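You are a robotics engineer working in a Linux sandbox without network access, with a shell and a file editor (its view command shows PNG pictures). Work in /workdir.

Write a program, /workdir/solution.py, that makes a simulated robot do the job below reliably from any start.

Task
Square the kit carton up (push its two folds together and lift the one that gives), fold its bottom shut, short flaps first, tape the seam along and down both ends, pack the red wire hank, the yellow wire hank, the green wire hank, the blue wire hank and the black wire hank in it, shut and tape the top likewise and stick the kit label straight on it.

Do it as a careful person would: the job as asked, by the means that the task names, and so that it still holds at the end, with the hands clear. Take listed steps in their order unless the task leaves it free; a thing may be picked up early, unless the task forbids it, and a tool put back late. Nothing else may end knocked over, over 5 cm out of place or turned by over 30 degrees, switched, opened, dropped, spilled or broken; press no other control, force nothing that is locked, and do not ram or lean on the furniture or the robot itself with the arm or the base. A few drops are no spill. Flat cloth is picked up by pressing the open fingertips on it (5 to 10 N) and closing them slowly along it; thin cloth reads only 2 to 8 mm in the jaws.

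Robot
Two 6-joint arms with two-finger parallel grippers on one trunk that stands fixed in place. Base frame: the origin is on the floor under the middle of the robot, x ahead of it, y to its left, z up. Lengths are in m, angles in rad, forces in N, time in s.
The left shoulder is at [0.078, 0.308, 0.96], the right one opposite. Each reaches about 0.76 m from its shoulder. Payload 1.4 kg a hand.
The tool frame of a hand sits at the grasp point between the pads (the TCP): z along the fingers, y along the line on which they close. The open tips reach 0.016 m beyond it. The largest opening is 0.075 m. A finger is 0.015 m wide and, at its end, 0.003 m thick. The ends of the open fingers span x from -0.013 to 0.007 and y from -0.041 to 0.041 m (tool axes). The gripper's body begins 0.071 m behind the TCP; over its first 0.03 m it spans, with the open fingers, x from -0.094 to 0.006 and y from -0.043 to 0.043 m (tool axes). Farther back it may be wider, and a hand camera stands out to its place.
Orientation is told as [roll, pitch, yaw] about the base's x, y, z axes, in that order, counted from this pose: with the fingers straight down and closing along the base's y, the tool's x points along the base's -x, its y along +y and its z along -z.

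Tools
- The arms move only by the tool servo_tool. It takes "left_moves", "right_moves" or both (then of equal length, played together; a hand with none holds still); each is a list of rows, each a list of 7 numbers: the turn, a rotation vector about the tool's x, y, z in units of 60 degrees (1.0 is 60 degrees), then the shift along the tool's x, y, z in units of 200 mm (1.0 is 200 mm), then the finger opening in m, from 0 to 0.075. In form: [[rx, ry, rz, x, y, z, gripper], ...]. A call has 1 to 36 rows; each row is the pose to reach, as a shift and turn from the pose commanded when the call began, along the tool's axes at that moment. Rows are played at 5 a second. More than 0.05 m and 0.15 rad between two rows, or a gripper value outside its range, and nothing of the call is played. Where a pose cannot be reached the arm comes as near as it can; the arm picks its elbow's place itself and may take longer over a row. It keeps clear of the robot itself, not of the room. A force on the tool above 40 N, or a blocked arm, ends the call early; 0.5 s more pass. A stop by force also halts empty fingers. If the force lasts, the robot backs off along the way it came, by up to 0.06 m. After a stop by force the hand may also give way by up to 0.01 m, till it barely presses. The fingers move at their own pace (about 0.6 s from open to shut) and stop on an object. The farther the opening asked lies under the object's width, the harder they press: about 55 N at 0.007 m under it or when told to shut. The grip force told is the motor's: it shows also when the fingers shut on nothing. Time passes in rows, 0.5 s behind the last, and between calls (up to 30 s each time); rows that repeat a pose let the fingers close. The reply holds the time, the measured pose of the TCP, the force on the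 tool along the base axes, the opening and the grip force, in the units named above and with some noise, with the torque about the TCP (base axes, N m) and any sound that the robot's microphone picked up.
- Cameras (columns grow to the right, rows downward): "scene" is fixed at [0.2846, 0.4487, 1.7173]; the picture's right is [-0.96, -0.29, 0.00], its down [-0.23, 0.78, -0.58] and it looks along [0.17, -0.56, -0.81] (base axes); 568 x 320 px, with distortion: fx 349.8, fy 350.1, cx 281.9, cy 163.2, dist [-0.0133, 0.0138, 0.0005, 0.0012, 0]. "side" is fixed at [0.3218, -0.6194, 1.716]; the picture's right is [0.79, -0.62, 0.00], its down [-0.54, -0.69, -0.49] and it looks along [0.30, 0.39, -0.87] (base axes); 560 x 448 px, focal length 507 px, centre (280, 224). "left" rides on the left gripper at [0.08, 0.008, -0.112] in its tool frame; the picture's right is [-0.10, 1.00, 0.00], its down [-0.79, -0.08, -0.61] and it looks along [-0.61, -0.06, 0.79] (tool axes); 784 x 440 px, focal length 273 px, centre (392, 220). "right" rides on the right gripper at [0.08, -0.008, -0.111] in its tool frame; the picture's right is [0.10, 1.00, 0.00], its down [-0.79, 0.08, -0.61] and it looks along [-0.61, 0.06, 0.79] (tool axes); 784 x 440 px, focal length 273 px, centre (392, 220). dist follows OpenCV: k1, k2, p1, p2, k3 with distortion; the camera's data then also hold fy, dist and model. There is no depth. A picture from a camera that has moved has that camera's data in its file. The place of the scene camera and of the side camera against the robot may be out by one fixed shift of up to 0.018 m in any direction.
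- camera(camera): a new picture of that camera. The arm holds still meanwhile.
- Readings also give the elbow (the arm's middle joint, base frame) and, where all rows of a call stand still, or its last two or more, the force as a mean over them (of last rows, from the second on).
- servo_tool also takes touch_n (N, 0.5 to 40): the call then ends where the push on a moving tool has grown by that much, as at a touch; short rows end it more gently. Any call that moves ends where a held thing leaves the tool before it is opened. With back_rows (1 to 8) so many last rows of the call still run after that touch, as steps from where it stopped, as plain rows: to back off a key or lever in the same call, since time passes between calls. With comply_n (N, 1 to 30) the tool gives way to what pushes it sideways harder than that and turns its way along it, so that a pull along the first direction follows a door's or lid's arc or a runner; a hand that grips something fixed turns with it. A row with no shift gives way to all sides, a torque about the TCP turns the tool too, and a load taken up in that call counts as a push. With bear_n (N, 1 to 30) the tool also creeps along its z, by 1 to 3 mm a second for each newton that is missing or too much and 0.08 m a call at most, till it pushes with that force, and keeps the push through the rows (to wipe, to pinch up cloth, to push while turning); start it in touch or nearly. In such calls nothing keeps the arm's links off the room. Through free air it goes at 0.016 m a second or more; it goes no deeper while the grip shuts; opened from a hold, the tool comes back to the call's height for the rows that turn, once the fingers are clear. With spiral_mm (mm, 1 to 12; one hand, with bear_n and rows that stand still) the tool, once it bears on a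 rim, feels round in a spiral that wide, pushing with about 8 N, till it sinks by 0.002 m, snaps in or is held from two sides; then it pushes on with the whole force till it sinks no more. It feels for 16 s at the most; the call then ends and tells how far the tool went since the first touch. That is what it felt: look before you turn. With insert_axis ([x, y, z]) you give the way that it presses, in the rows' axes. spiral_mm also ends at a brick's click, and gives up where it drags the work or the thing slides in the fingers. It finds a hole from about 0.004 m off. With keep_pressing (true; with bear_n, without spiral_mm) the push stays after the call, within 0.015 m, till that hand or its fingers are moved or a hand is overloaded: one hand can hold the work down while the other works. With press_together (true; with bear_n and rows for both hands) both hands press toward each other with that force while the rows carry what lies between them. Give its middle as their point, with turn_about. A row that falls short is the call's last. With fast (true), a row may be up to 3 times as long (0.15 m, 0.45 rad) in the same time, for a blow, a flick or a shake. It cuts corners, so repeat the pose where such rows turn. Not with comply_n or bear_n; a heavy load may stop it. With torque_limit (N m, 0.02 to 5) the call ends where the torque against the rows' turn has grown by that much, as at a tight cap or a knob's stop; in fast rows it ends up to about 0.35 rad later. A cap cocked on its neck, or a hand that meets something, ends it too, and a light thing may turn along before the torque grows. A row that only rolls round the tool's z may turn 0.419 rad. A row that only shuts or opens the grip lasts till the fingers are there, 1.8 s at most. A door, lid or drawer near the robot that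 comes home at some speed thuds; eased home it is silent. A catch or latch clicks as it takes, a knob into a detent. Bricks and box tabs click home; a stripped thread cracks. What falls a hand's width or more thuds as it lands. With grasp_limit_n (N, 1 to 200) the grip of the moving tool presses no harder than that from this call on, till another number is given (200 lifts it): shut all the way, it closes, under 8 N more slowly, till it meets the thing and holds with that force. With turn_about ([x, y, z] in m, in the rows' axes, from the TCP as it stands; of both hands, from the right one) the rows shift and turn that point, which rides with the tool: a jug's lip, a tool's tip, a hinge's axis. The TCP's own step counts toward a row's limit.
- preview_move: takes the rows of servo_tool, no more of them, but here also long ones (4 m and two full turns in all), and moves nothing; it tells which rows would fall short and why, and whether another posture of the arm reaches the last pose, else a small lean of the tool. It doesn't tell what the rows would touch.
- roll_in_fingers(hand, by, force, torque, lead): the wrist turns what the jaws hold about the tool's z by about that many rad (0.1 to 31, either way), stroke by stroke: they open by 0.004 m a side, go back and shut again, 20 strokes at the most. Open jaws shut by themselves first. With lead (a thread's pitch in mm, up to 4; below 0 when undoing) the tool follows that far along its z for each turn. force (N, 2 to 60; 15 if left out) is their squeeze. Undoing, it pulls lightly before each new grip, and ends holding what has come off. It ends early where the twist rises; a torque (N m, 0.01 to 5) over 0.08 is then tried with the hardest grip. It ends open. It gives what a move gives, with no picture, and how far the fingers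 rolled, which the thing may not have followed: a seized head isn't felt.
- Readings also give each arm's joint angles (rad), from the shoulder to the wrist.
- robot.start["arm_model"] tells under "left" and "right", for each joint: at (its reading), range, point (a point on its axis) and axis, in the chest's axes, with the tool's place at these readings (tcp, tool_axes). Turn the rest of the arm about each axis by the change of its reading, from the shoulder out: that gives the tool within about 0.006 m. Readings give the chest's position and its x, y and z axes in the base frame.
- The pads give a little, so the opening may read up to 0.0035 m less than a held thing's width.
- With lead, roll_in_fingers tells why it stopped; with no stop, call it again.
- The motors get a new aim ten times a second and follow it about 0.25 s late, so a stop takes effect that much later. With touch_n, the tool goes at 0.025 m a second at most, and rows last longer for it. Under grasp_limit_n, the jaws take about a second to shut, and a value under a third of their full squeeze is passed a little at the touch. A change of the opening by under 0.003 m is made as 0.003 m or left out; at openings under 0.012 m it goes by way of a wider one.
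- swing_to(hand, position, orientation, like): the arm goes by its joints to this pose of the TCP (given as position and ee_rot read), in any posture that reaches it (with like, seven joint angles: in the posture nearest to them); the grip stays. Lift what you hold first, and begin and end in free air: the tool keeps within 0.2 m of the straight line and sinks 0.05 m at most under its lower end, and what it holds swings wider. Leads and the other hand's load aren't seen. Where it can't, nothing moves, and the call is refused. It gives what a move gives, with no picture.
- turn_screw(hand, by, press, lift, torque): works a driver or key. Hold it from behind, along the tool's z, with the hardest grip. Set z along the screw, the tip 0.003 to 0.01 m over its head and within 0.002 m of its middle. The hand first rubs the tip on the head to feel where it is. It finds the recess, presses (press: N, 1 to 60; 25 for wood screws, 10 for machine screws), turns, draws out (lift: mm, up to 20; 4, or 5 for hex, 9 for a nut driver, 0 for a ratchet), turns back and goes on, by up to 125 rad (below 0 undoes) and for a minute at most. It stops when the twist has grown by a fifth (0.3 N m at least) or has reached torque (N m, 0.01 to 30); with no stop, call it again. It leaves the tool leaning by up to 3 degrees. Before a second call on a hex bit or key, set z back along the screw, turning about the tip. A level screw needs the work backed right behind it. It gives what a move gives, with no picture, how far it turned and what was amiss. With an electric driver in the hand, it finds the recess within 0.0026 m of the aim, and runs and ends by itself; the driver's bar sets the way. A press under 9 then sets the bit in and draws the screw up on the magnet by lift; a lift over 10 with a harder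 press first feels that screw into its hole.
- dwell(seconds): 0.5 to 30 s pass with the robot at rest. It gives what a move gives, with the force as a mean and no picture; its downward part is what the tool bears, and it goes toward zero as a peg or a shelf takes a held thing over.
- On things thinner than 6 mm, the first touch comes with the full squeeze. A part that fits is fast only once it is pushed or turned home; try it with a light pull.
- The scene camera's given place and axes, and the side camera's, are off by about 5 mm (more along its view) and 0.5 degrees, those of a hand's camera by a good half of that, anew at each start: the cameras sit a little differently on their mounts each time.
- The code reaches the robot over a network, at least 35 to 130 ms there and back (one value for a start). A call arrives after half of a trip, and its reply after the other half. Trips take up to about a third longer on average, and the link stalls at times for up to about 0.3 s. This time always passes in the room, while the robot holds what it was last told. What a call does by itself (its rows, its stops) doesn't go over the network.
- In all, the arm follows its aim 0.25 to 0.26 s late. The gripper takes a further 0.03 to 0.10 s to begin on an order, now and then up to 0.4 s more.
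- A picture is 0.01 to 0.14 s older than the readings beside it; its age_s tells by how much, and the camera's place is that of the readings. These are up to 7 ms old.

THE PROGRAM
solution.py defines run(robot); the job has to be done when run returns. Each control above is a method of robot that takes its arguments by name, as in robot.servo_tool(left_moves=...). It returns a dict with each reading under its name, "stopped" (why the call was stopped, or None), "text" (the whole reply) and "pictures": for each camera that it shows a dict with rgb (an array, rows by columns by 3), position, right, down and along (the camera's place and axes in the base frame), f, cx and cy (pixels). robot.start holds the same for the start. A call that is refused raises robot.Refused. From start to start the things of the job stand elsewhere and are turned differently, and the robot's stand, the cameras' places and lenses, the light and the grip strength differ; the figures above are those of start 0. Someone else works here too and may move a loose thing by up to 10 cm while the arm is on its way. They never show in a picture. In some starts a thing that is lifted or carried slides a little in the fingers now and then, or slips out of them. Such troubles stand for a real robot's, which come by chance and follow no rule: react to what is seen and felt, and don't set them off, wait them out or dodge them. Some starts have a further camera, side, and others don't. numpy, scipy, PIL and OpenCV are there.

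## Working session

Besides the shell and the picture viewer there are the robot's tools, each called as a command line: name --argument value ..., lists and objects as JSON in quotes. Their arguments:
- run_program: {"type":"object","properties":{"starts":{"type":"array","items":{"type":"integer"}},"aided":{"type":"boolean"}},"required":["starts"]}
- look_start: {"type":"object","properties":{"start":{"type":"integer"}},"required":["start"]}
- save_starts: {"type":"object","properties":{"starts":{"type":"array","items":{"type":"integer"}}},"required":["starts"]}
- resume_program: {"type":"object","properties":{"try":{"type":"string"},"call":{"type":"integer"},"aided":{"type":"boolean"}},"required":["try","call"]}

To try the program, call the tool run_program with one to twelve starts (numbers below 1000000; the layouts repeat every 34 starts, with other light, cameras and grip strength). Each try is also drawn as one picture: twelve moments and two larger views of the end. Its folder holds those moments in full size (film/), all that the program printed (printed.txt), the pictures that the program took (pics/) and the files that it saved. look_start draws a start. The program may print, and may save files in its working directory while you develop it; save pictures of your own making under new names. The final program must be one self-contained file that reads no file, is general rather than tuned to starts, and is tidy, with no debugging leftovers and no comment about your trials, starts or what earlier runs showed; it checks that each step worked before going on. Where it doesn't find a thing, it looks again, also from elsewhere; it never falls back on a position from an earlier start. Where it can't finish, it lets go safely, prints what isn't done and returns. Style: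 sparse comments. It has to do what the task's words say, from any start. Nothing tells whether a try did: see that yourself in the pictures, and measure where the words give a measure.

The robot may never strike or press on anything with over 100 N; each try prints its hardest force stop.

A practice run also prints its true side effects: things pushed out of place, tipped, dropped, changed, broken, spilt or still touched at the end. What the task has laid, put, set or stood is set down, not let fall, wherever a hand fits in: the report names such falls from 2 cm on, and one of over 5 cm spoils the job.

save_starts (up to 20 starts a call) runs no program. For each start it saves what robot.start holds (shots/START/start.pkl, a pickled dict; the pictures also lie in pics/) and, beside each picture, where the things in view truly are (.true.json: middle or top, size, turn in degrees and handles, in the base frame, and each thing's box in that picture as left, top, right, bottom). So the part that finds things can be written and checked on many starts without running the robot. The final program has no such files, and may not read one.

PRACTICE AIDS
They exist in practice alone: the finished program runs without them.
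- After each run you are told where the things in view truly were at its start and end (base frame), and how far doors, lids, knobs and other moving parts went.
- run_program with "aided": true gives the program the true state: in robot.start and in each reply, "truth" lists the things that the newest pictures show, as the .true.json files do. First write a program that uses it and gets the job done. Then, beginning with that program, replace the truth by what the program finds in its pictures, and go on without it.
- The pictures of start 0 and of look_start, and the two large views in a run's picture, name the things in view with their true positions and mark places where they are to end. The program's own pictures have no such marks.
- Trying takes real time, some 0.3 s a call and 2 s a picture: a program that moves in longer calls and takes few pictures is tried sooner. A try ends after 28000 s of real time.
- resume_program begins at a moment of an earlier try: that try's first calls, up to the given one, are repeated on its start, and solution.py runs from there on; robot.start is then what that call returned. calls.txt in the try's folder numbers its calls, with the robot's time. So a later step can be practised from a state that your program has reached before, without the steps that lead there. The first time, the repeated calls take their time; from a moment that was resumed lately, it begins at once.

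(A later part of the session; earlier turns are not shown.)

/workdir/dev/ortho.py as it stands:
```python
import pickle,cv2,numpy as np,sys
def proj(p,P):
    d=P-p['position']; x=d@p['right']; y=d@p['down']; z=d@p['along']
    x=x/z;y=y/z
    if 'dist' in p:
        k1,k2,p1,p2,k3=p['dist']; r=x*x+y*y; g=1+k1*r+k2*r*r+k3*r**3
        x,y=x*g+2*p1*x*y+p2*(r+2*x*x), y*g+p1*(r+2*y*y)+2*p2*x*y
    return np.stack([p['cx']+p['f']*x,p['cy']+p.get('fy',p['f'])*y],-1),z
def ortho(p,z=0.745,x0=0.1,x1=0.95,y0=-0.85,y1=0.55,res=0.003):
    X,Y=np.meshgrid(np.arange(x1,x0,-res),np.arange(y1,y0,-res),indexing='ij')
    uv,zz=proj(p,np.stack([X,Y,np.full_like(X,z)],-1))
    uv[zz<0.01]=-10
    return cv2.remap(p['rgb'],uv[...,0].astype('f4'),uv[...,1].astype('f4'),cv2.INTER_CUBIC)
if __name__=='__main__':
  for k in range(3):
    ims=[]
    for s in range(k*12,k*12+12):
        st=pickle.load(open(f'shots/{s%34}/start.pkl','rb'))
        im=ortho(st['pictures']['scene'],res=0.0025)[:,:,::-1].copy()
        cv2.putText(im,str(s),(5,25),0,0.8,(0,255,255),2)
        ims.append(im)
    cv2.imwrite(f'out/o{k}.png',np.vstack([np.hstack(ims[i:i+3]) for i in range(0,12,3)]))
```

```bash
cd /workdir; ls -R runs/003_start0 | head -50; cat runs/003_start0/calls.txt; grep -v "^left_\|^chest" runs/003_start0/printed.txt | cut -c1-700
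```

```text
runs/003_start0:
calls.txt
film
film.png
pics
printed.txt
solution.py

runs/003_start0/film:
00_0s.png
01_0s.png
02_5s.png
03_5s.png
04_5s.png
05_5s.png
06_11s.png
07_11s.png
08_11s.png
09_11s.png
10_11s.png
11_11s.png

runs/003_start0/pics:
000_left.json
000_left.png
000_right.json
000_right.png
000_scene.json
000_scene.png
000_side.json
000_side.png
002_right.json
002_right.png
004_right.json
004_right.png
007_right.json
007_right.png
010_right.json
010_right.png
1 1.6 s servo_tool
2 1.7 s camera
3 3.1 s servo_tool
4 3.1 s camera
5 5.3 s servo_tool
6 5.4 s camera
7 7.6 s servo_tool
8 9.3 s servo_tool
9 9.4 s camera
10 9.5 s preview_move
11 11.0 s dwell
/workdir/runs/003_start0 ['.link', 'solution.py', 'printed.txt', 'pics'] True 3.13.15 (main, Aug  5 2026, 12:25:43) [GCC 15.3.0] 2
['Refused', 'start']
dict_keys(['stopped', 'text', 'time_s', 'left_position', 'left_ee_rot', 'left_wrist_force', 'left_torque', 'left_opening', 'left_grip_force', 'left_joint angles', 'left_elbow', 'right_position', 'right_ee_rot', 'right_wrist_force', 'right_torque', 'right_opening', 'right_grip_force', 'right_joint angles', 'right_elbow', 'chest position', 'chest axes', 'truth', 'pictures', 'arm_model'])
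goal [0.5, -0.45, 0.95] 9 1.5848124027252197 ['stopped', 'text', 'time_s', 'left_position', 'left_ee_rot', 'left_wrist_force', 'left_torque', 'left_opening', 'left_grip_force', 'left_joint angles', 'left_elbow', 'right_position', 'right_ee_rot', 'right_wrist_force', 'right_torque', 'right_opening', 'right_grip_force', 'right_joint angles', 'right_elbow', 'right hand out of reach, approached as far as the arm can', "right joints allow a turn about the tool's z of", 'chest position', 'chest axes', 'truth', 'pictures'] []
time_s: 1.6
right_position: [0.4062, -0.3314, 0.96]
right_ee_rot: [0.014, 0.119, -0.01]
right_wrist_force: [-12.2, 1.6, -4.8]
right_torque: [0.08, -0.17, -0.09]
right_opening: 0.075
right_grip_force: 0.1
right_joint angles: [-0.084, 0.595, 0.0, 1.159, 1.508, 1.566, -0.073]
right_elbow: [0.227, -0.3139, 1.179]
right hand out of reach, approached as far as the arm can: row 5 (row 5: joint 4 at its end (1 is at the shoulder); short by 0.021 m and 0.035 rad)
right joints allow a turn about the tool's z of: [2.269, -1.92]
taken dict_keys(['stopped', 'text', 'taken', 'truth', 'pictures'])
goal [0.5, -0.55, 0.9] 4 1.398313045501709 ['stopped', 'text', 'time_s', 'left_position', 'left_ee_rot', 'left_wrist_force', 'left_torque', 'left_opening', 'left_grip_force', 'left_joint angles', 'left_elbow', 'right_position', 'right_ee_rot', 'right_wrist_force', 'right_torque', 'right_opening', 'right_grip_force', 'right_joint angles', 'right_elbow', "right joints allow a turn about the tool's z of", 'chest position', 'chest axes', 'truth', 'pictures'] []
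time_s: 3.1
right_position: [0.4056, -0.4347, 0.9171]
right_ee_rot: [0.031, 0.171, -0.292]
right_wrist_force: [-12.3, 5.1, -2.9]
right_torque: [-0.01, 0.15, -0.06]
right_opening: 0.075
right_grip_force: 0.1
right_joint angles: [-0.37, 0.768, 0.0, 1.058, 1.489, 1.553, -0.077]
right_elbow: [0.25, -0.374, 1.15]
right joints allow a turn about the tool's z of: [2.094, -1.92]
goal [0.5, -0.52, 0.86] 8 2.007274866104126 ['stopped', 'text', 'time_s', 'left_position', 'left_ee_rot', 'left_wrist_force', 'left_torque', 'left_opening', 'left_grip_force', 'left_joint angles', 'left_elbow', 'right_position', 'right_ee_rot', 'right_wrist_force', 'right_torque', 'right_opening', 'right_grip_force', 'right_joint angles', 'right_elbow', "right joints allow a turn about the tool's z of", 'chest position', 'chest axes', 'truth', 'pictures'] []
time_s: 5.3
right_position: [0.4138, -0.4019, 0.8625]
right_ee_rot: [-0.658, -0.094, 0.004]
right_wrist_force: [9.1, 0.7, -0.6]
right_torque: [0.1, 0.2, 0.08]
right_opening: 0.075
right_grip_force: 0.0
right_joint angles: [0.0, 0.531, 0.0, 1.758, 0.756, 2.227, -0.005]
right_elbow: [0.2139, -0.3001, 1.1881]
right joints allow a turn about the tool's z of: [2.094, -2.094]
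goal [0.55, -0.3, 0.98] 8 1.8652617931365967 ['stopped', 'text', 'time_s', 'left_position', 'left_ee_rot', 'left_wrist_force', 'left_torque', 'left_opening', 'left_grip_force', 'left_joint angles', 'left_elbow', 'right_position', 'right_ee_rot', 'right_wrist_force', 'right_torque', 'right_opening', 'right_grip_force', 'right_joint angles', 'right_elbow', "right joints allow a turn about the tool's z of", 'chest position', 'chest axes', 'truth', 'pictures'] []
time_s: 7.6
right_position: [0.4545, -0.1924, 1.0043]
right_ee_rot: [-0.016, -0.206, 0.009]
right_wrist_force: [-12.4, -3.9, -6.2]
right_torque: [-0.09, -0.17, 0.08]
right_opening: 0.075
right_grip_force: 0.0
right_joint angles: [0.267, 0.56, 0.0, 0.99, 1.396, 1.637, 0.253]
right_elbow: [0.2148, -0.258, 1.1841]
right joints allow a turn about the tool's z of: [1.745, -2.443]
goal [0.68, -0.28, 0.95] 6 2.2675724029541016 ['stopped', 'text', 'time_s', 'left_position', 'left_ee_rot', 'left_wrist_force', 'left_torque', 'left_opening', 'left_grip_force', 'left_joint angles', 'left_elbow', 'right_position', 'right_ee_rot', 'right_wrist_force', 'right_torque', 'right_opening', 'right_grip_force', 'right_joint angles', 'right_elbow', "right joints allow a turn about the tool's z of", 'chest position', 'chest axes', 'truth', 'pictures'] []
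time_s: 9.3
right_position: [0.5756, -0.1694, 0.9741]
right_ee_rot: [0.014, -0.78, -0.011]
right_wrist_force: [9.4, 2.7, 2.3]
right_torque: [0.06, 0.18, -0.04]
right_opening: 0.075
right_grip_force: 0.1
right_joint angles: [0.291, 0.499, 0.0, 1.37, 0.511, 1.768, 0.218]
right_elbow: [0.2, -0.258, 1.1922]
right joints allow a turn about the tool's z of: [1.745, -2.269]
{'stopped': None, 'text': 'right hand would fall short: row 1 (row 1: the arm is stretched; short by 0.116 m and 0.0 rad; no clear posture reaches the last pose from here)', 'right hand would fall short': 'row 1 (row 1: the arm is stretched; short by 0.116 m and 0.0 rad; no clear posture reaches the last pose from here)', 'truth': [{'name': 'kit carton', 'centre': [0.487, -0.304, 0.742], 'size': [0.2, 0.091, 0.004], 'yaw': -66.0, 'tilt': 0, 'foot_top_z': [0.74, 0.743]}, {'name': 'wire hank', 'centre': [0.512, 0.037, 0.753], 'size': [0.05, 0.061, 0.026], 'yaw': -13.0, 'tilt': 0, 'foot_top_z': [0.74, 0.766]}, {'name': 'kit carton inside', 'top': [0.451, -0.32, 0.813], 'size': [0.188, 0.128], '
time_s: 11.0
right_position: [0.5827, -0.1679, 0.979]
right_ee_rot: [0.019, -0.815, -0.012]
right_wrist_force: [9.1, 2.6, 1.7]
right_mean force: [10.11, 2.55, 2.68]
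right_torque: [0.05, 0.24, 0.03]
right_opening: 0.075
right_grip_force: 0.1
right_joint angles: [0.291, 0.499, 0.0, 1.372, 0.476, 1.772, 0.211]
right_elbow: [0.2, -0.258, 1.1922]
```

View /workdir/runs/003_start0/film.png

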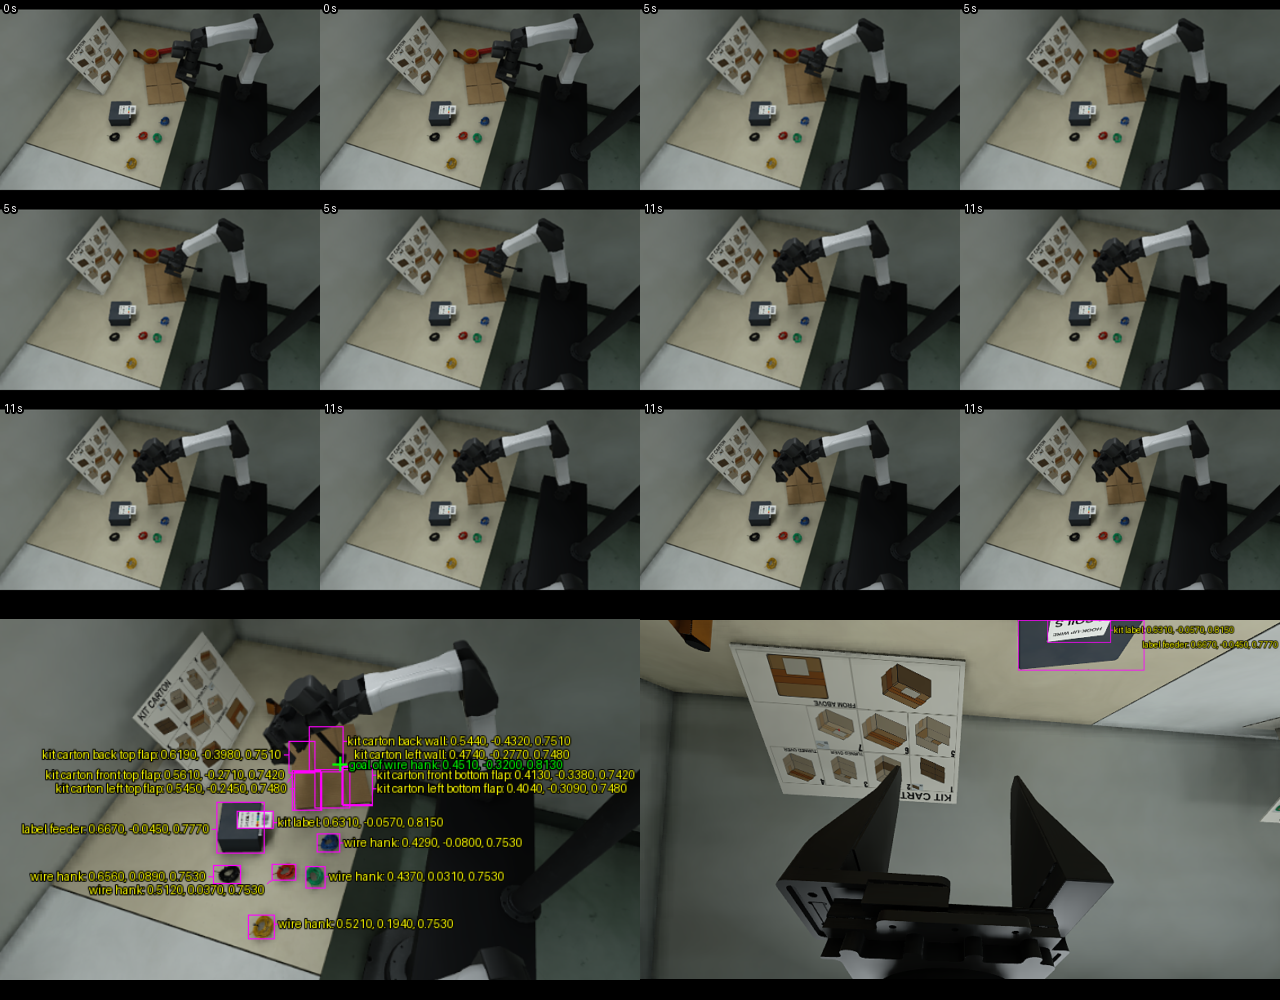

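```bash
cd /workdir; python3 -c "
import cv2,numpy as np
ims=[cv2.imread(f'runs/003_start0/pics/{n}_right.png')[::-1,::-1] for n in ('004','007')]
cv2.imwrite('out/a.png',cv2.resize(np.vstack(ims),None,fx=1.6,fy=1.6,interpolation=cv2.INTER_CUBIC))
"
```

```text
(no output)
```

View /workdir/out/a.png

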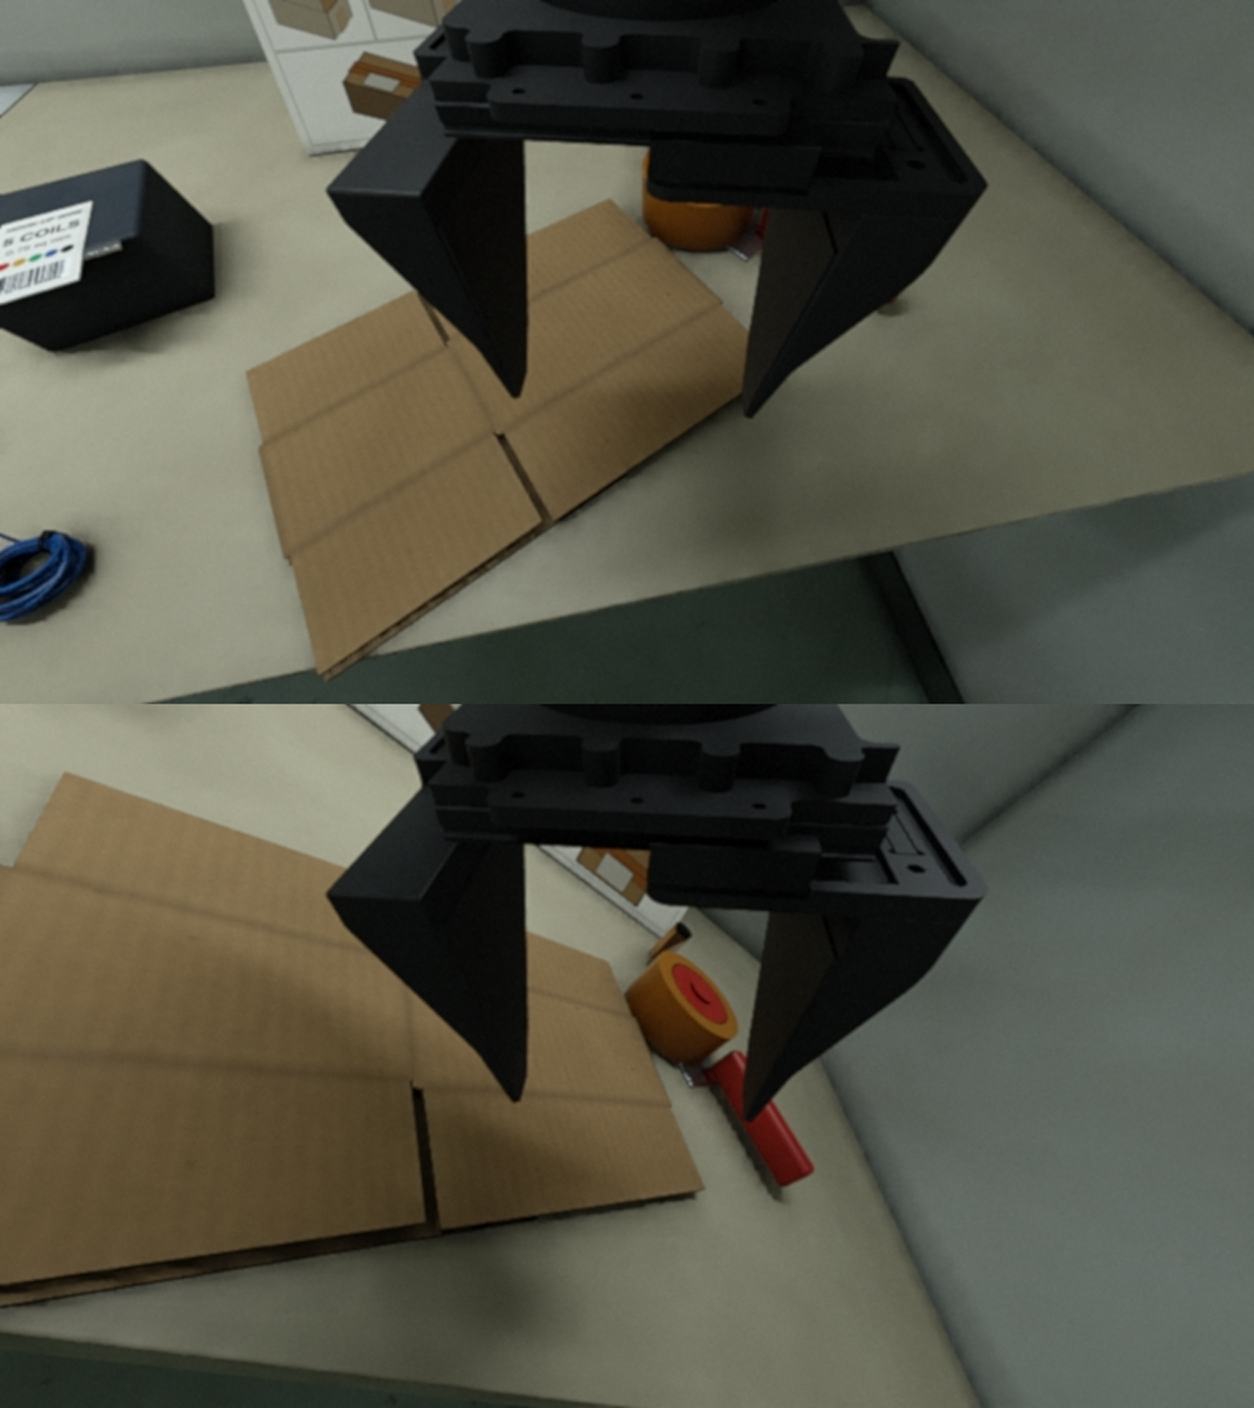

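```bash
cd /workdir; cat > dev/kin.py <<'E'
import numpy as np
from scipy.spatial.transform import Rotation

X, Y, Z = np.eye(3)
DOWN = np.diag([-1.0, 1.0, -1.0])
TABLE = 0.74
SIDES = {'left': 1, 'right': -1}
UPPER, FORE, FORE_BEND, WRIST = 0.264, 0.25224, 0.24017, 0.074
WRIST_TO_TCP = np.array([0.0445, 0.0, 0.1662])
Q_LOW = np.array([-2.58, -1.536, 0.035, -1.536, -1.536, -2.06])
Q_HIGH = np.array([2.58, 2.059, 3.054, 1.536, 1.536, 2.06])


def vec(*a):
    return np.array(a, float)


def norm(v):
    return float(np.linalg.norm(v))


def unit(v):
    return np.asarray(v, float) / (norm(v) + 1e-12)


def wrap(a):
    return (a + np.pi) % (2 * np.pi) - np.pi


def turn(axis, angle):
    x, y, z = unit(axis)
    k = np.array([[0, -z, y], [z, 0, -x], [-y, x, 0]])
    return np.eye(3) + np.sin(angle) * k + (1 - np.cos(angle)) * k @ k


def exp_rot(rv):
    return turn(rv, norm(rv))


def log_rot(R):
    return Rotation.from_matrix(R).as_rotvec()


def from_rpy(rpy):
    return Rotation.from_euler('xyz', rpy).as_matrix() @ DOWN


def to_rpy(R):
    return Rotation.from_matrix(R @ DOWN).as_euler('xyz')


def tool_axes(z, y=None, x=None):
    z = unit(z)
    if y is None:
        y = np.cross(z, x)
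    y = unit(y - z * np.dot(y, z))
    return np.column_stack([np.cross(y, z), y, z])


def joints_read(side, reading):
    q = np.delete(np.array(reading, float), 2)
    q[4] -= np.pi / 2
    return q * vec(-1, 1, 1, 1, -1, -1) if side == 'left' else q


def joints_told(side, q):
    q = q * vec(-1, 1, 1, 1, -1, -1) if side == 'left' else np.array(q)
    q[4] += np.pi / 2
    return np.insert(q, 2, 0.0).tolist()


def chain(side, q):
    """Shoulder, elbow, two wrist points, the TCP and the tool's axes."""
    out = vec(np.cos(q[0]), np.sin(q[0]), 0)
    pts = [vec(0.06, 0.3 * SIDES[side], 0.96) + 0.02 * out]
    pitch = q[1] + q[2] + q[3]
    for length, a in ((UPPER, q[1]), (FORE, q[1] + q[2] - FORE_BEND), (WRIST, pitch)):
        pts.append(pts[-1] + length * (np.sin(a) * out + np.cos(a) * Z))
    R = turn(Z, q[0]) @ turn(Y, pitch) @ turn(X, q[4]) @ turn(Z, q[5])
    return pts + [pts[-1] + R @ WRIST_TO_TCP], R


def ik(side, p, R):
    """Joint angles and their least distance from a limit (below 0: out of reach)."""
    w = p - R @ WRIST_TO_TCP - vec(0.06, 0.3 * SIDES[side], 0.96)
    yaw = np.arctan2(w[1], w[0])
    M = turn(Z, -yaw) @ R
    pitch = np.arctan2(M[0, 2], M[2, 2]) % (2 * np.pi)
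    r = np.hypot(w[0], w[1]) - 0.02 - WRIST * np.sin(pitch)
    h = w[2] - WRIST * np.cos(pitch)
    d = np.hypot(r, h)
    bend = np.arccos(np.clip((d * d - UPPER ** 2 - FORE ** 2) / (2 * UPPER * FORE), -1, 1))
    q1 = np.arctan2(r, h) - np.arctan2(FORE * np.sin(bend), UPPER + FORE * np.cos(bend))
    q2 = bend + FORE_BEND
    q = vec(yaw, q1, q2, wrap(pitch - q1 - q2), -np.arcsin(np.clip(M[1, 2], -1, 1)),
            np.arctan2(M[1, 0], M[1, 1]))
    return q, min((q - Q_LOW).min(), (Q_HIGH - q).min(), 8 * (UPPER + FORE - d))
E
cat > dev/t1.py <<'E'
import pickle,sys
sys.path.insert(0,'dev')
from kin import *
np.set_printoptions(precision=4,suppress=True)
for s in (0,1,2,3):
    st=pickle.load(open(f'shots/{s}/start.pkl','rb'))
    for h in SIDES:
        m=st['arm_model'][h]
        q=joints_read(h,m['at']); pts,R=chain(h,q)
        print(h,R.T@(pts[-1]-np.array(m['tcp'])-[0,0,.96]),log_rot(R.T@np.array(m['tool_axes']).T),ik(h,pts[-1],R)[0]-q)
for q,p,r in [([0.291, 0.499, 0.0, 1.372, 0.476, 1.772, 0.211],[0.5827, -0.1679, 0.979],[0.019, -0.815, -0.012]),([0.0, 0.531, 0.0, 1.758, 0.756, 2.227, -0.005],[0.4138, -0.4019, 0.8625],[-0.658, -0.094, 0.004])]:
    pts,R=chain('right',joints_read('right',q)); print(R.T@(pts[-1]-p),to_rpy(R)-r)
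E
python3 dev/t1.py
```

```text
left [ 0.0005  0.     -0.0001] [ 0.  0. -0.] [ 0.  0. -0.  0.  0. -0.]
right [ 0.0005  0.     -0.0001] [-0.0001 -0.0001 -0.    ] [ 0.  0. -0.  0.  0. -0.]
left [ 0.0005  0.     -0.0001] [ 0.0001 -0.0001 -0.    ] [ 0. -0.  0. -0.  0.  0.]
right [ 0.0004 -0.0001 -0.0002] [-0.0001  0.0001 -0.0001] [ 0. -0.  0. -0. -0. -0.]
left [ 0.0005 -0.0001 -0.    ] [ 0.     -0.0001 -0.0001] [ 0. -0.  0. -0.  0.  0.]
right [ 0.0005  0.0001 -0.0001] [ 0.     -0.      0.0001] [ 0. -0.  0. -0.  0. -0.]
left [ 0.0005 -0.     -0.    ] [ 0.     -0.0001 -0.0001] [-0.  0. -0.  0. -0. -0.]
right [ 0.0005 -0.0001 -0.0001] [-0.      0.0001 -0.0001] [-0. -0.  0. -0.  0. -0.]
[ 0.0007 -0.0008  0.0001] [-0.0007  0.0009 -0.0005]
[ 0.0006  0.0001 -0.0004] [ 0.0014  0.0005 -0.    ]
```

```bash
cd /workdir; sed -i 's/np.array(\[0.0445, 0.0, 0.1662\])/np.array([0.044, 0.0, 0.1663])/' dev/kin.py
cat > dev/motion.py <<'E'
from kin import *


class Failed(Exception):
    pass


class Hand:
    """Commanded pose (p, R, g) and measured pose (pos, rot) of one hand."""

    def __init__(self, side, reply):
        self.side = side
        self.read(reply)
        self.p, self.R, self.g = self.pos, self.rot, 0.075

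    def read(self, reply):
        s = self.side
        self.pos = np.array(reply[s + '_position'], float)
        self.rot = from_rpy(reply[s + '_ee_rot'])
        self.q = joints_read(s, reply[s + '_joint angles'])
        self.force = np.array(reply.get(s + '_mean force', reply[s + '_wrist_force']), float)
        self.torque = np.array(reply[s + '_torque'], float)
        self.opening = reply[s + '_opening']


def blend(a, b, t):
    return (a[0] + (b[0] - a[0]) * t, a[1] @ exp_rot(log_rot(a[1].T @ b[1]) * t), b[2])


class Rig:
    def __init__(self, robot):
        self.robot = robot
        self.left, self.right = Hand('left', robot.start), Hand('right', robot.start)

    def call(self, name, **args):
        reply = getattr(self.robot, name)(**args)
        if 'left_position' in reply:
            self.left.read(reply)
            self.right.read(reply)
        return reply

    def picture(self, camera):
        return self.call('camera', camera=camera)['pictures'][camera]

    def move(self, paths, step=0.03, swing=0.12, hold=0, **options):
        """paths: {hand: [(p, R, g), ...]}; None keeps a value. True if all was played."""
        poses = {h: [(h.p, h.R, h.g)] for h in paths}
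        for i in range(max(map(len, paths.values()))):
            legs = {}
            for h, path in paths.items():
                a = poses[h][-1]
                b = path[i] if i < len(path) else a
                legs[h] = a, tuple(old if new is None else new for old, new in zip(a, b))
            n = max(max(norm(b[0] - a[0]) / step, norm(log_rot(a[1].T @ b[1])) / swing) for a, b in legs.values())
            n = max(1, int(np.ceil(n - 1e-6)))
            for h, (a, b) in legs.items():
                poses[h] += [blend(a, b, (k + 1) / n) for k in range(n)]
        poses = {h: v[1:] + v[-1:] * hold for h, v in poses.items()}
        total = len(next(iter(poses.values())))
        size = int(np.ceil(total / np.ceil(total / 36)))
        for first in range(0, total, size):
            part = {h: v[first:first + size] for h, v in poses.items()}
            rows = {h.side + '_moves': [[*(log_rot(h.R.T @ R) * 3 / np.pi).tolist(), *(h.R.T @ (p - h.p) * 5).tolist(),
                                         float(g)] for p, R, g in v] for h, v in part.items()}
            reply = self.reply = self.call('servo_tool', **rows, **options)
            for h, v in part.items():
                h.p, h.R, h.g = v[-1]
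            if reply['stopped'] or 'out of reach' in reply['text']:
                for h in part:
                    h.p, h.R = h.pos, h.rot
                return False
        return True

    def go(self, hand, p=None, R=None, g=None, **options):
        return self.move({hand: [(None if p is None else np.array(p, float), R, g)]}, **options)

    def swing(self, hand, p, R):
        self.call('swing_to', hand=hand.side, position=[float(v) for v in p], orientation=to_rpy(R).tolist())
        hand.p, hand.R = np.array(p, float), R
E
cat > dev/harness.py <<'E'
"""Development only: logging, checkpoints."""
import pickle,time,os,glob,json
from motion import *
np.set_printoptions(precision=3,suppress=True,linewidth=200)
STD={'stopped','text','time_s','chest position','chest axes','truth','pictures','taken'}
def short(n): return ''.join(w[0] for w in n.replace('kit carton ','').replace('back','Kack').split()).upper()
def truth_line(tr):
    out=[];ang=[]
    for t in tr or []:
        if t['name']=='kit carton': out.append(f"C{t['centre']} yaw{t.get('yaw')} tilt{t.get('tilt')}")
        elif 'now' in t: ang.append(f"{short(t['name'])}={t['now']:.0f}")
    return ' '.join(out+sorted(ang))
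class Log:
    def __init__(s,robot,n=0):
        s.r=robot;s.start=robot.start;s.Refused=robot.Refused;s.n=n;s.truth=robot.start.get('truth');s.last='';s.rig=None;s.quiet=False
        s.f=open('replies.pkl','wb')
    def __getattr__(s,name):
        def f(**k):
            t=time.time(); s.n+=1
            try: r=getattr(s.r,name)(**k)
            except s.Refused as e:
                print(f'#{s.n} {name} REFUSED',e); raise
            pickle.dump((s.n,name,k,{a:b for a,b in r.items() if a!='pictures'}),s.f); s.f.flush()
            if r.get('truth'): s.truth=r['truth']
            if name=='camera':
                p=r['pictures'][k['camera']]
                import cv2
                cv2.imwrite(f"c{s.n:03d}_{k['camera']}.jpg",p['rgb'][:,:,::-1],[1,97])
                pickle.dump({a:b for a,b in p.items() if a!='rgb'},open(f"c{s.n:03d}_{k['camera']}.pkl",'wb'))
                print(f"#{s.n} cam {k['camera']} ({time.time()-t:.1f}s)"); return r
            o=f"#{s.n} t{r.get('time_s')} "+('' if name=='servo_tool' else name)
            for h in SIDES:
                if h+'_moves' in k or k.get('hand')==h or name=='dwell':
                    if h+'_position' not in r: continue
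                    o+=f" {h[0].upper()}{np.array(r[h+'_position'])}{np.array(r[h+'_ee_rot']).round(2)} F{np.array(r.get(h+'_mean force',r[h+'_wrist_force'])).round()} o{r[h+'_opening']}"
                    H=s.rig and getattr(s.rig,h)
                    if H and h+'_moves' in k:
                        w=np.array(k[h+'_moves'][-1]); P=H.p+H.R@w[3:6]/5; R=H.R@exp_rot(w[:3]*np.pi/3)
                        o+=f" e{((np.array(r[h+'_position'])-P)*1000).round().astype(int)}{np.degrees(log_rot(from_rpy(r[h+'_ee_rot'])@R.T)).round().astype(int)}"
            ex={a:b for a,b in r.items() if a not in STD and not a.startswith(('left_','right_')) and 'joints allow' not in a}
            if r.get('stopped'): o+=f" STOP {r['stopped']}"
            if ex: o+=f" {ex}"
            tl=truth_line(r.get('truth'))
            if tl!=s.last: o+='\n      '+tl; s.last=tl
            import re
            print(re.sub(r'(?<=\S) +(?=[\d\]-])',' ',o).replace('[ ','['),flush=True); return r
        return f
def T(log,name):
    return [t for t in log.truth if t['name']==name]
def save(log,rig,**extra):
    d={h:(getattr(rig,h).p,getattr(rig,h).R,getattr(rig,h).g) for h in SIDES}
    pickle.dump((log.n,d,extra),open(f'ck{log.n}.pkl','wb')); print('CHECKPOINT',log.n)
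def begin(robot,ck=None):
    log=Log(robot); rig=Rig(log); log.rig=rig; extra={}
    if ck:
        log.n,d,extra=pickle.load(open(ck,'rb'))
        for h in SIDES:
            H=getattr(rig,h); H.p,H.R,H.g=d[h]
    return log,rig,extra
def look_pose(side,target,along,dist,right=None):
    """tool pose whose camera looks along `along` at target (target seen in upper part of the picture)."""
    z=unit(along); R=tool_axes(z,y=np.cross(z,-X) if right is None else right)
    return np.array(target)-R@vec(0.08,0,-0.112)-dist*z,R
E
cat > dev/sheet.py <<'E'
import sys,cv2,numpy as np,glob,os
# sheet.py run cols scale n1 n2 ...   (hand pictures are turned upright)
run=sorted(glob.glob(f'/workdir/runs/{sys.argv[1]}*'))[-1]; cols=int(sys.argv[2]); sc=float(sys.argv[3])
sel=sys.argv[4:]
fs=sorted(glob.glob(run+'/c*.jpg'),key=lambda f:int(os.path.basename(f)[1:].split('_')[0]))
def ok(f):
    b=os.path.basename(f); n=int(b[1:].split('_')[0])
    cams=[s for s in sel if s.isalpha()]; nums=[s for s in sel if not s.isalpha()]
    if cams and not any(c in b for c in cams): return False
    if not nums: return True
    for s in nums:
        a=s.split('-')
        if int(a[0])<=n<=int(a[-1]): return True
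ims=[]
for f in filter(ok,fs):
    im=cv2.imread(f)
    if 'left' in f or 'right' in f: im=im[::-1,::-1]
    m=np.percentile(im,97); im=(np.clip(im/max(m,60),0,1.1)**0.8*225).astype('u1')
    k=min(784/im.shape[1],440/im.shape[0])*sc
    im=cv2.resize(im,None,fx=k,fy=k,interpolation=cv2.INTER_AREA if k<1 else cv2.INTER_CUBIC)
    cv2.putText(im,os.path.basename(f)[1:-4],(4,16),0,0.55,(0,255,255),1); ims.append(im)
H=max(i.shape[0] for i in ims);W=max(i.shape[1] for i in ims)
ims=[cv2.copyMakeBorder(i,0,H-i.shape[0],0,W-i.shape[1],0) for i in ims]
while len(ims)%cols: ims.append(ims[0]*0)
cv2.imwrite('/workdir/out/a.png',np.vstack([np.hstack(ims[i:i+cols]) for i in range(0,len(ims),cols)]))
print(run,len(ims))
E
cat > dev/t2.py <<'E'
import sys; sys.path.insert(0,'dev')
from kin import *
import pickle
from ortho import *
st=pickle.load(open('shots/8/start.pkl','rb'))
a=ortho(st['pictures']['scene'],z=0.79,x0=0.25,x1=0.7,y0=-0.7,y1=-0.35,res=0.0007)
st=pickle.load(open('shots/30/start.pkl','rb'))
b=ortho(st['pictures']['side'],z=0.79,x0=0.25,x1=0.7,y0=-0.7,y1=-0.35,res=0.0007)
st=pickle.load(open('shots/20/start.pkl','rb'))
c=ortho(st['pictures']['side'],z=0.79,x0=0.25,x1=0.7,y0=-0.7,y1=-0.35,res=0.0007)
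cv2.imwrite('out/a.png',np.hstack([a,b,c])[:,:,::-1])
E
python3 dev/t2.py
```

```text
(no output)
```

View /workdir/out/a.png

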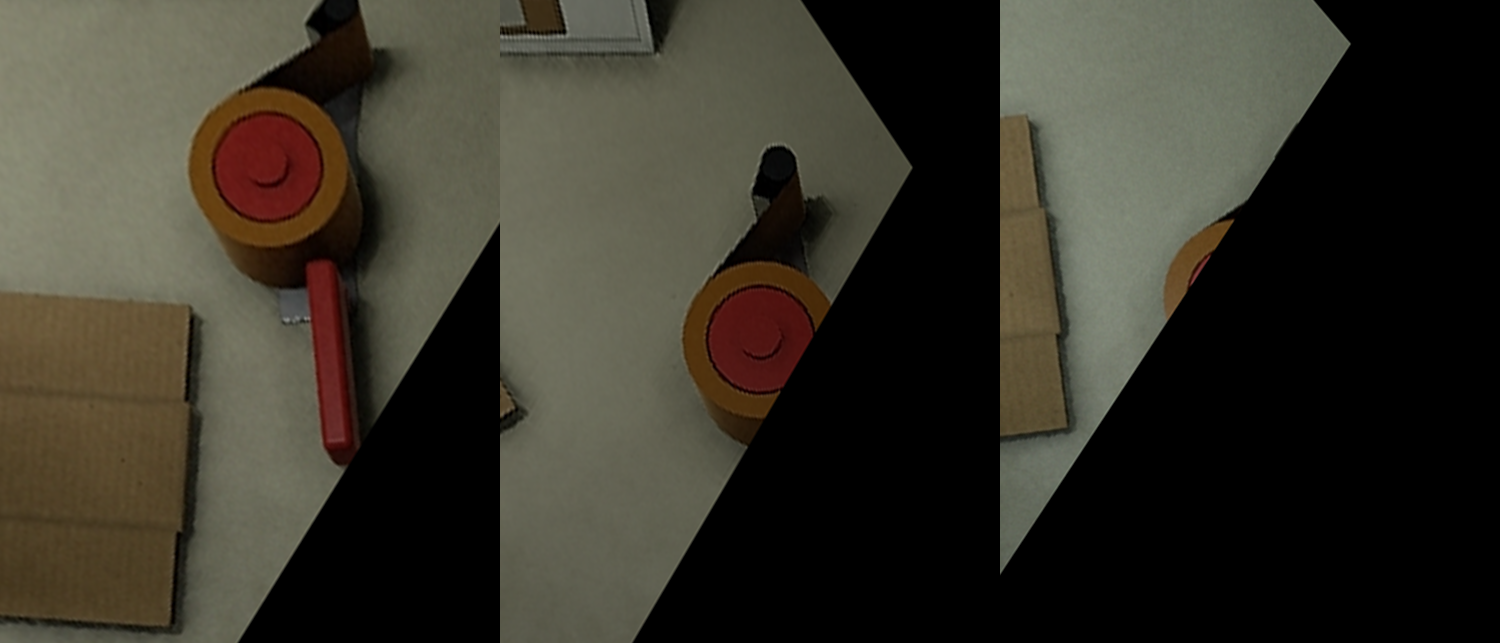

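```bash
cd /workdir; cat >> dev/harness.py <<'E'
def view(side,target,az,el,dist,tilt=0.3,rolls=np.linspace(-3.1,3.1,32)):
    """camera at azimuth az, elevation el (deg) from the target"""
    az,el=np.radians([az,el]); d=-vec(np.cos(el)*np.cos(az),np.cos(el)*np.sin(az),np.sin(el))
    best=None
    for r in rolls:
        R=tool_axes(d,y=np.cross(d,Z+0.01*X))@turn(Z,r)@turn(Y,tilt)
        p=np.array(target)-d*dist-R@vec(0.08,0,-0.112)
        low=min((p+R@vec(*c))[2] for c in [(0,.04,.016),(0,-.04,.016),(-.094,.045,-.07),(-.094,-.045,-.07),(.1,0,-.11)])
        m=ik(side,p,R)[1]-0.05*abs(R[:,1]@Y-1)
        if best is None or min(m,0.3)+min(0,low-0.82)*5>best[0]: best=(min(m,0.3)+min(0,low-0.82)*5,p,R,low)
    return best
E
cat > dev/t3.py <<'E'
import sys; sys.path.insert(0,'dev')
from harness import *
for a in [((0.49,-0.56,0.77),180,85,0.27),((0.54,-0.56,0.77),120,50,0.22),((0.56,-0.56,0.77),90,25,0.22),((0.56,-0.56,0.77),-110,45,0.22),((0.56,-0.56,0.77),-150,45,0.2),((0.57,-0.56,0.77),170,70,0.2),((0.42,-0.58,0.77),110,35,0.25),((0.42,-0.58,0.77),-120,45,0.25),((0.57,-0.56,0.77),60,50,0.22)]:
    b=view('right',*a); print(a,round(b[0],2),b[1],to_rpy(b[2]),round(b[3],3))
for a in [((0.82,-0.05,0.88),180,35,0.26),((0.82,-0.25,0.88),180,35,0.26)]:
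    b=view('right',*a); print(a,round(b[0],2),b[1],to_rpy(b[2]),round(b[3],3))
E
python3 dev/t3.py
```

```text
((0.49, -0.56, 0.77), 180, 85, 0.27) 0.3 [ 0.445 -0.588  0.906] [ 0.06   0.366 -2.422] 0.889
((0.54, -0.56, 0.77), 120, 50, 0.22) 0.3 [ 0.519 -0.543  0.866] [ 0.157 -0.381 -1.282] 0.845
((0.56, -0.56, 0.77), 90, 25, 0.22) 0.3 [ 0.55  -0.497  0.846] [ 0.302 -0.801 -1.89 ] 0.827
((0.56, -0.56, 0.77), -110, 45, 0.22) -0.24 [ 0.531 -0.587  0.861] [-0.327 -0.418  1.671] 0.835
((0.56, -0.56, 0.77), -150, 45, 0.2) 0.3 [ 0.532 -0.555  0.847] [-0.331 -0.416  0.979] 0.821
((0.57, -0.56, 0.77), 170, 70, 0.2) 0.24 [ 0.559 -0.514  0.837] [-0.357  0.239  1.176] 0.809
((0.42, -0.58, 0.77), 110, 35, 0.25) 0.3 [ 0.394 -0.512  0.874] [ 0.031 -0.659 -1.258] 0.86
((0.42, -0.58, 0.77), -120, 45, 0.25) 0.01 [ 0.337 -0.645  0.841] [-0.827  0.533  2.723] 0.805
((0.57, -0.56, 0.77), 60, 50, 0.22) -0.14 [ 0.568 -0.527  0.864] [ 0.287 -0.339 -2.528] 0.839
((0.82, -0.05, 0.88), 180, 35, 0.26) 0.24 [ 0.712 -0.093  0.952] [ 0.995  0.227 -1.361] 0.911
((0.82, -0.25, 0.88), 180, 35, 0.26) 0.3 [ 0.712 -0.293  0.952] [ 0.995  0.227 -1.361] 0.911
```

```bash
cd /workdir; cat > solution.py <<'E'
import sys; sys.path.insert(0,'/workdir/dev')
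from harness import *
def run(robot):
    log,rig,_=begin(robot); R=rig.right
    def hop(p,Rm):
        rig.swing(R,p+[0,0,0.06],Rm); rig.go(R,p,hold=3); rig.picture('right'); rig.go(R,p+[0,0,0.06])
    for a in [((0.49,-0.56,0.77),180,85,0.27),((0.54,-0.56,0.77),120,50,0.22),((0.56,-0.56,0.77),90,25,0.22),((0.42,-0.58,0.77),110,35,0.25),((0.56,-0.56,0.77),-150,45,0.2),((0.57,-0.56,0.77),170,70,0.22),((0.42,-0.58,0.77),-130,50,0.27),((0.82,-0.05,0.88),180,35,0.28),((0.82,-0.22,0.88),180,35,0.28)]:
        b=view('right',*a)
        try: hop(b[1],b[2])
        except robot.Refused: pass
E
```

```text
(no output)
```

run_program --starts '[30]'

```text
start 30: the program ran to its end; ended at 36 s after 36 calls; force stops 0; side effects: none; picture: runs/004_start30/film.png
truly, at the start (base frame, m): kit carton middle [0.42, -0.078, 0.742], turned -59.0 degrees; wire hank middle [0.267, 0.066, 0.753], turned -16.0 degrees; kit carton inside top [0.386, -0.098, 0.813], turned -59.0 degrees; wire hank middle [0.383, 0.238, 0.753], turned -114.0 degrees; wire hank middle [0.495, 0.249, 0.753], turned 168.0 degrees; wire hank middle [0.348, 0.146, 0.753], turned 165.0 degrees; wire hank middle [0.279, 0.309, 0.753], turned -165.0 degrees; kit label middle [0.549, 0.108, 0.815], turned -91.0 degrees; kit carton left bottom flap middle [0.338, -0.092, 0.748], turned to 0.0 degrees (shut 90.0, open 0.0); kit carton front bottom flap middle [0.35, -0.12, 0.742], turned to 0.0 degrees (shut 90.0, open 0.0); kit carton left wall middle [0.404, -0.052, 0.748], turned to 2.0 degrees (shut 90.0, open 0.0); kit carton left top flap middle [0.471, -0.013, 0.748], turned to 0.0 degrees (shut 90.0, open 0.0); kit carton front top flap middle [0.49, -0.037, 0.742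], turned to 0.0 degrees (shut 90.0, open 0.0); kit carton back bottom flap middle [0.421, -0.24, 0.751], turned to 0.0 degrees (shut 90.0, open 0.0); kit carton back wall middle [0.491, -0.199, 0.751], turned to 178.0 degrees (shut 90.0, open 0.0); kit carton back top flap middle [0.561, -0.157, 0.751], turned to 0.0 degrees (shut 90.0, open 0.0)
truly, at the end (base frame, m): kit carton middle [0.42, -0.078, 0.742], turned -59.0 degrees; wire hank middle [0.267, 0.066, 0.753], turned -16.0 degrees; kit carton inside top [0.386, -0.098, 0.813], turned -59.0 degrees; wire hank middle [0.383, 0.238, 0.753], turned -114.0 degrees; wire hank middle [0.495, 0.249, 0.753], turned 168.0 degrees; wire hank middle [0.348, 0.146, 0.753], turned 165.0 degrees; wire hank middle [0.279, 0.309, 0.753], turned -165.0 degrees; kit label middle [0.549, 0.108, 0.815], turned -91.0 degrees; carton leaflet middle [0.801, -0.229, 0.873], turned -90.0 degrees; kit carton back top flap middle [0.561, -0.157, 0.751], turned to 0.0 degrees (shut 90.0, open 0.0); kit carton back wall middle [0.491, -0.199, 0.751], turned to 178.0 degrees (shut 90.0, open 0.0); label feeder middle [0.587, 0.107, 0.777], turned -91.0 degrees; kit carton left top flap middle [0.471, -0.013, 0.748], turned to 0.0 degrees (shut 90.0, open 0.0); kit carton left wall middle [0.404, -0.052, 0.748], turned to 2.0 degrees (shut 90.0, open 0.0); kit carton back bottom flap middle [0.421, -0.24, 0.751], turned to 0.0 degrees (shut 90.0, open 0.0); kit carton front top flap middle [0.49, -0.037, 0.742], turned to 0.0 degrees (shut 90.0, open 0.0)
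truly, parts that move: kit carton left bottom flap turns from 90 (shut) to 0 (open) degrees: 0 at the start, 0 to 0 on the way, 0 at the end; kit carton front bottom flap turns from 90 (shut) to 0 (open) degrees: 0 at the start, 0 to 0 on the way, 0 at the end; kit carton left wall turns from 90 (shut) to 0 (open) degrees: 2 at the start, 2 to 2 on the way, 2 at the end; kit carton left top flap turns from 90 (shut) to 0 (open) degrees: 0 at the start, 0 to 0 on the way, 0 at the end; kit carton front top flap turns from 90 (shut) to 0 (open) degrees: 0 at the start, 0 to 0 on the way, 0 at the end; kit carton back bottom flap turns from 90 (shut) to 0 (open) degrees: 0 at the start, 0 to 0 on the way, 0 at the end; kit carton back wall turns from 90 (shut) to 0 (open) degrees: 178 at the start, 178 to 178 on the way, 178 at the end; kit carton back top flap turns from 90 (shut) to 0 (open) degrees: 0 at the start, 0 to 0 on the way, 0 at the end
749 e[3 4 -22][1 1 1]
#13 t12.9 swing_to R[0.387 -0.513 0.928][-0.01 -0.65 -1.28] F[7. -2. 1.] o0.0749
#14 t14.5  R[0.393 -0.514 0.883][0.03 -0.68 -1.27] F[1. 0. 3.] o0.0749 e[-1 -2 9][-1 0 -1]
#15 cam right (1.0s)
#16 t15.7  R[0.394 -0.515 0.926][0.03 -0.67 -1.27] F[-1. 1. -5.] o0.0749 e[0 -3 -8][-1 0 -1]
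#17 t17.2 swing_to R[0.531 -0.556 0.913][-0.34 -0.4 0.91] F[-12. 9. -3.] o0.0749
#18 t18.8  R[0.532 -0.553 0.857][-0.34 -0.4 0.97] F[1. 0. 3.] o0.0749 e[-1 1 10][-1 0 -1]
#19 cam right (1.0s)
#20 t19.8  R[0.536 -0.555 0.889][-0.33 -0.4 0.97] F[1. 2. -4.] o0.0749 e[4 0 -18][-1 0 0]
#21 t21.6 swing_to R[0.505 -0.581 0.903][0.33 0.46 -2.23] F[3. -3. 2.] o0.0749
#22 t23.2  R[0.508 -0.584 0.853][0.32 0.48 -2.28] F[-0. 0. 3.] o0.0749 e[-1 -1 9][-1 1 0]
#23 cam right (1.0s)
#24 t24.2  R[0.509 -0.584 0.881][0.3 0.48 -2.29] F[1. 1. -4.] o0.0749 e[0 0 -24][-1 1 1]
#25 t25.8 swing_to R[0.323 -0.644 0.908][-0.64 0.64 2.83] F[0. 0. 1.] o0.0749 STOP stopped (right hand): the arm was blocked; the commanded pose is now the measured one {'the right forearm leant on something, up to 9 N': '', 'stops so far': 1, 'stopped (right hand)': 'the arm was blocked; the commanded pose is now the measured one'}
#26 t27.0  R[0.324 -0.648 0.898][-0.6 0.66 2.86] F[-2. 8. 10.] o0.0749 e[1 -6 39][-4 1 2] STOP stopped in row 4 (right hand): the arm was blocked (forearm on something outside); the commanded pose is now the measured one {'the right forearm leant on something, up to 24 N': '', 'stops so far': 2, 'stopped in row 4 (right hand)': 'the arm was blocked (forearm on something outside); the commanded pose is now the measured one'}
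#27 cam right (1.4s)
#28 t27.9  R[0.324 -0.646 0.905][-0.61 0.65 2.86] F[2. -8. -4.] o0.0749 e[1 -4 -15][0 0 0] {'the right forearm leant on something, up to 8 N': '', 'stops so far': 2}
#29 t29.6 swing_to R[0.681 -0.077 1.02 ][0.95 0.26 -1.32] F[-13. -2. -2.] o0.0749 {'stops so far': 2}
#30 t31.2  R[0.693 -0.088 0.98 ][1. 0.25 -1.35] F[1. 1. 4.] o0.0749 e[-3 5 17][1 0 1] {'stops so far': 2}
#31 cam right (1.1s)
#32 t32.2  R[0.698 -0.087 1.019][1.02 0.25 -1.34] F[-5. 0. -3.] o0.0749 e[2 6 -4][1 -1 1] {'stops so far': 2}
#33 t33.2 swing_to R[0.709 -0.298 1.004][0.98 0.22 -1.46] F[16. -6. 0.] o0.0749 {'stops so far': 2}
#34 t34.7  R[0.698 -0.267 0.966][0.98 0.23 -1.38] F[6. -0. 2.] o0.0749 e[2 -4 3][0 1 -1] {'stops so far': 2}
#35 cam right (1.0s)
#36 t35.8  R[0.703 -0.266 1.003][0.99 0.22 -1.38] F[0. -0. -4.] o0.0749 e[7 -3 -20][0 0 -1] {'stops so far': 2}
```

```bash
cd /workdir; python3 dev/sheet.py 004 2 1.15 1-23; head -20 runs/004*/printed.txt
```

```text
/workdir/runs/004_start30 6
#1 t1.8 swing_to R[0.438 -0.597 0.969][0.1 0.33 -2.39] F[-11. 13. -5.] o0.0749
#2 t3.3  R[0.44 -0.591 0.916][0.07 0.35 -2.42] F[-1. -2. 3.] o0.0749 e[-5 -3 10][-1 0 0]
#3 cam right (1.6s)
#4 t4.4  R[0.446 -0.596 0.969][0.12 0.35 -2.4 ] F[-7. 7. -4.] o0.0749 e[1 -8 3][-3 -1 0]
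#5 t5.5 swing_to R[0.525 -0.521 0.941][0.22 -0.32 -1.33] F[-2. 2. 2.] o0.0749
#6 t7.0  R[0.522 -0.538 0.879][0.18 -0.37 -1.29] F[0. 1. 3.] o0.0749 e[3 5 13][1 -1 0]
#7 cam right (1.0s)
#8 t8.1  R[0.53 -0.542 0.928][0.21 -0.39 -1.3 ] F[-6. 4. -4.] o0.0749 e[11 1 2][0 -3 0]
#9 t9.1 swing_to R[0.553 -0.476 0.904][0.22 -0.74 -1.74] F[6. 1. 3.] o0.0749
#10 t10.6  R[0.552 -0.493 0.857][0.3 -0.78 -1.87] F[0. 0. 3.] o0.0749 e[2 4 11][1 0 1]
#11 cam right (1.3s)
#12 t11.7  R[0.553 -0.493 0.884][0.28 -0.79 -1.86] F[1. -0. -4.] o0.0749 e[3 4 -22][1 1 1]
#13 t12.9 swing_to R[0.387 -0.513 0.928][-0.01 -0.65 -1.28] F[7. -2. 1.] o0.0749
#14 t14.5  R[0.393 -0.514 0.883][0.03 -0.68 -1.27] F[1. 0. 3.] o0.0749 e[-1 -2 9][-1 0 -1]
#15 cam right (1.0s)
#16 t15.7  R[0.394 -0.515 0.926][0.03 -0.67 -1.27] F[-1. 1. -5.] o0.0749 e[0 -3 -8][-1 0 -1]
#17 t17.2 swing_to R[0.531 -0.556 0.913][-0.34 -0.4 0.91] F[-12. 9. -3.] o0.0749
#18 t18.8  R[0.532 -0.553 0.857][-0.34 -0.4 0.97] F[1. 0. 3.] o0.0749 e[-1 1 10][-1 0 -1]
#19 cam right (1.0s)
#20 t19.8  R[0.536 -0.555 0.889][-0.33 -0.4 0.97] F[1. 2. -4.] o0.0749 e[4 0 -18][-1 0 0]
```

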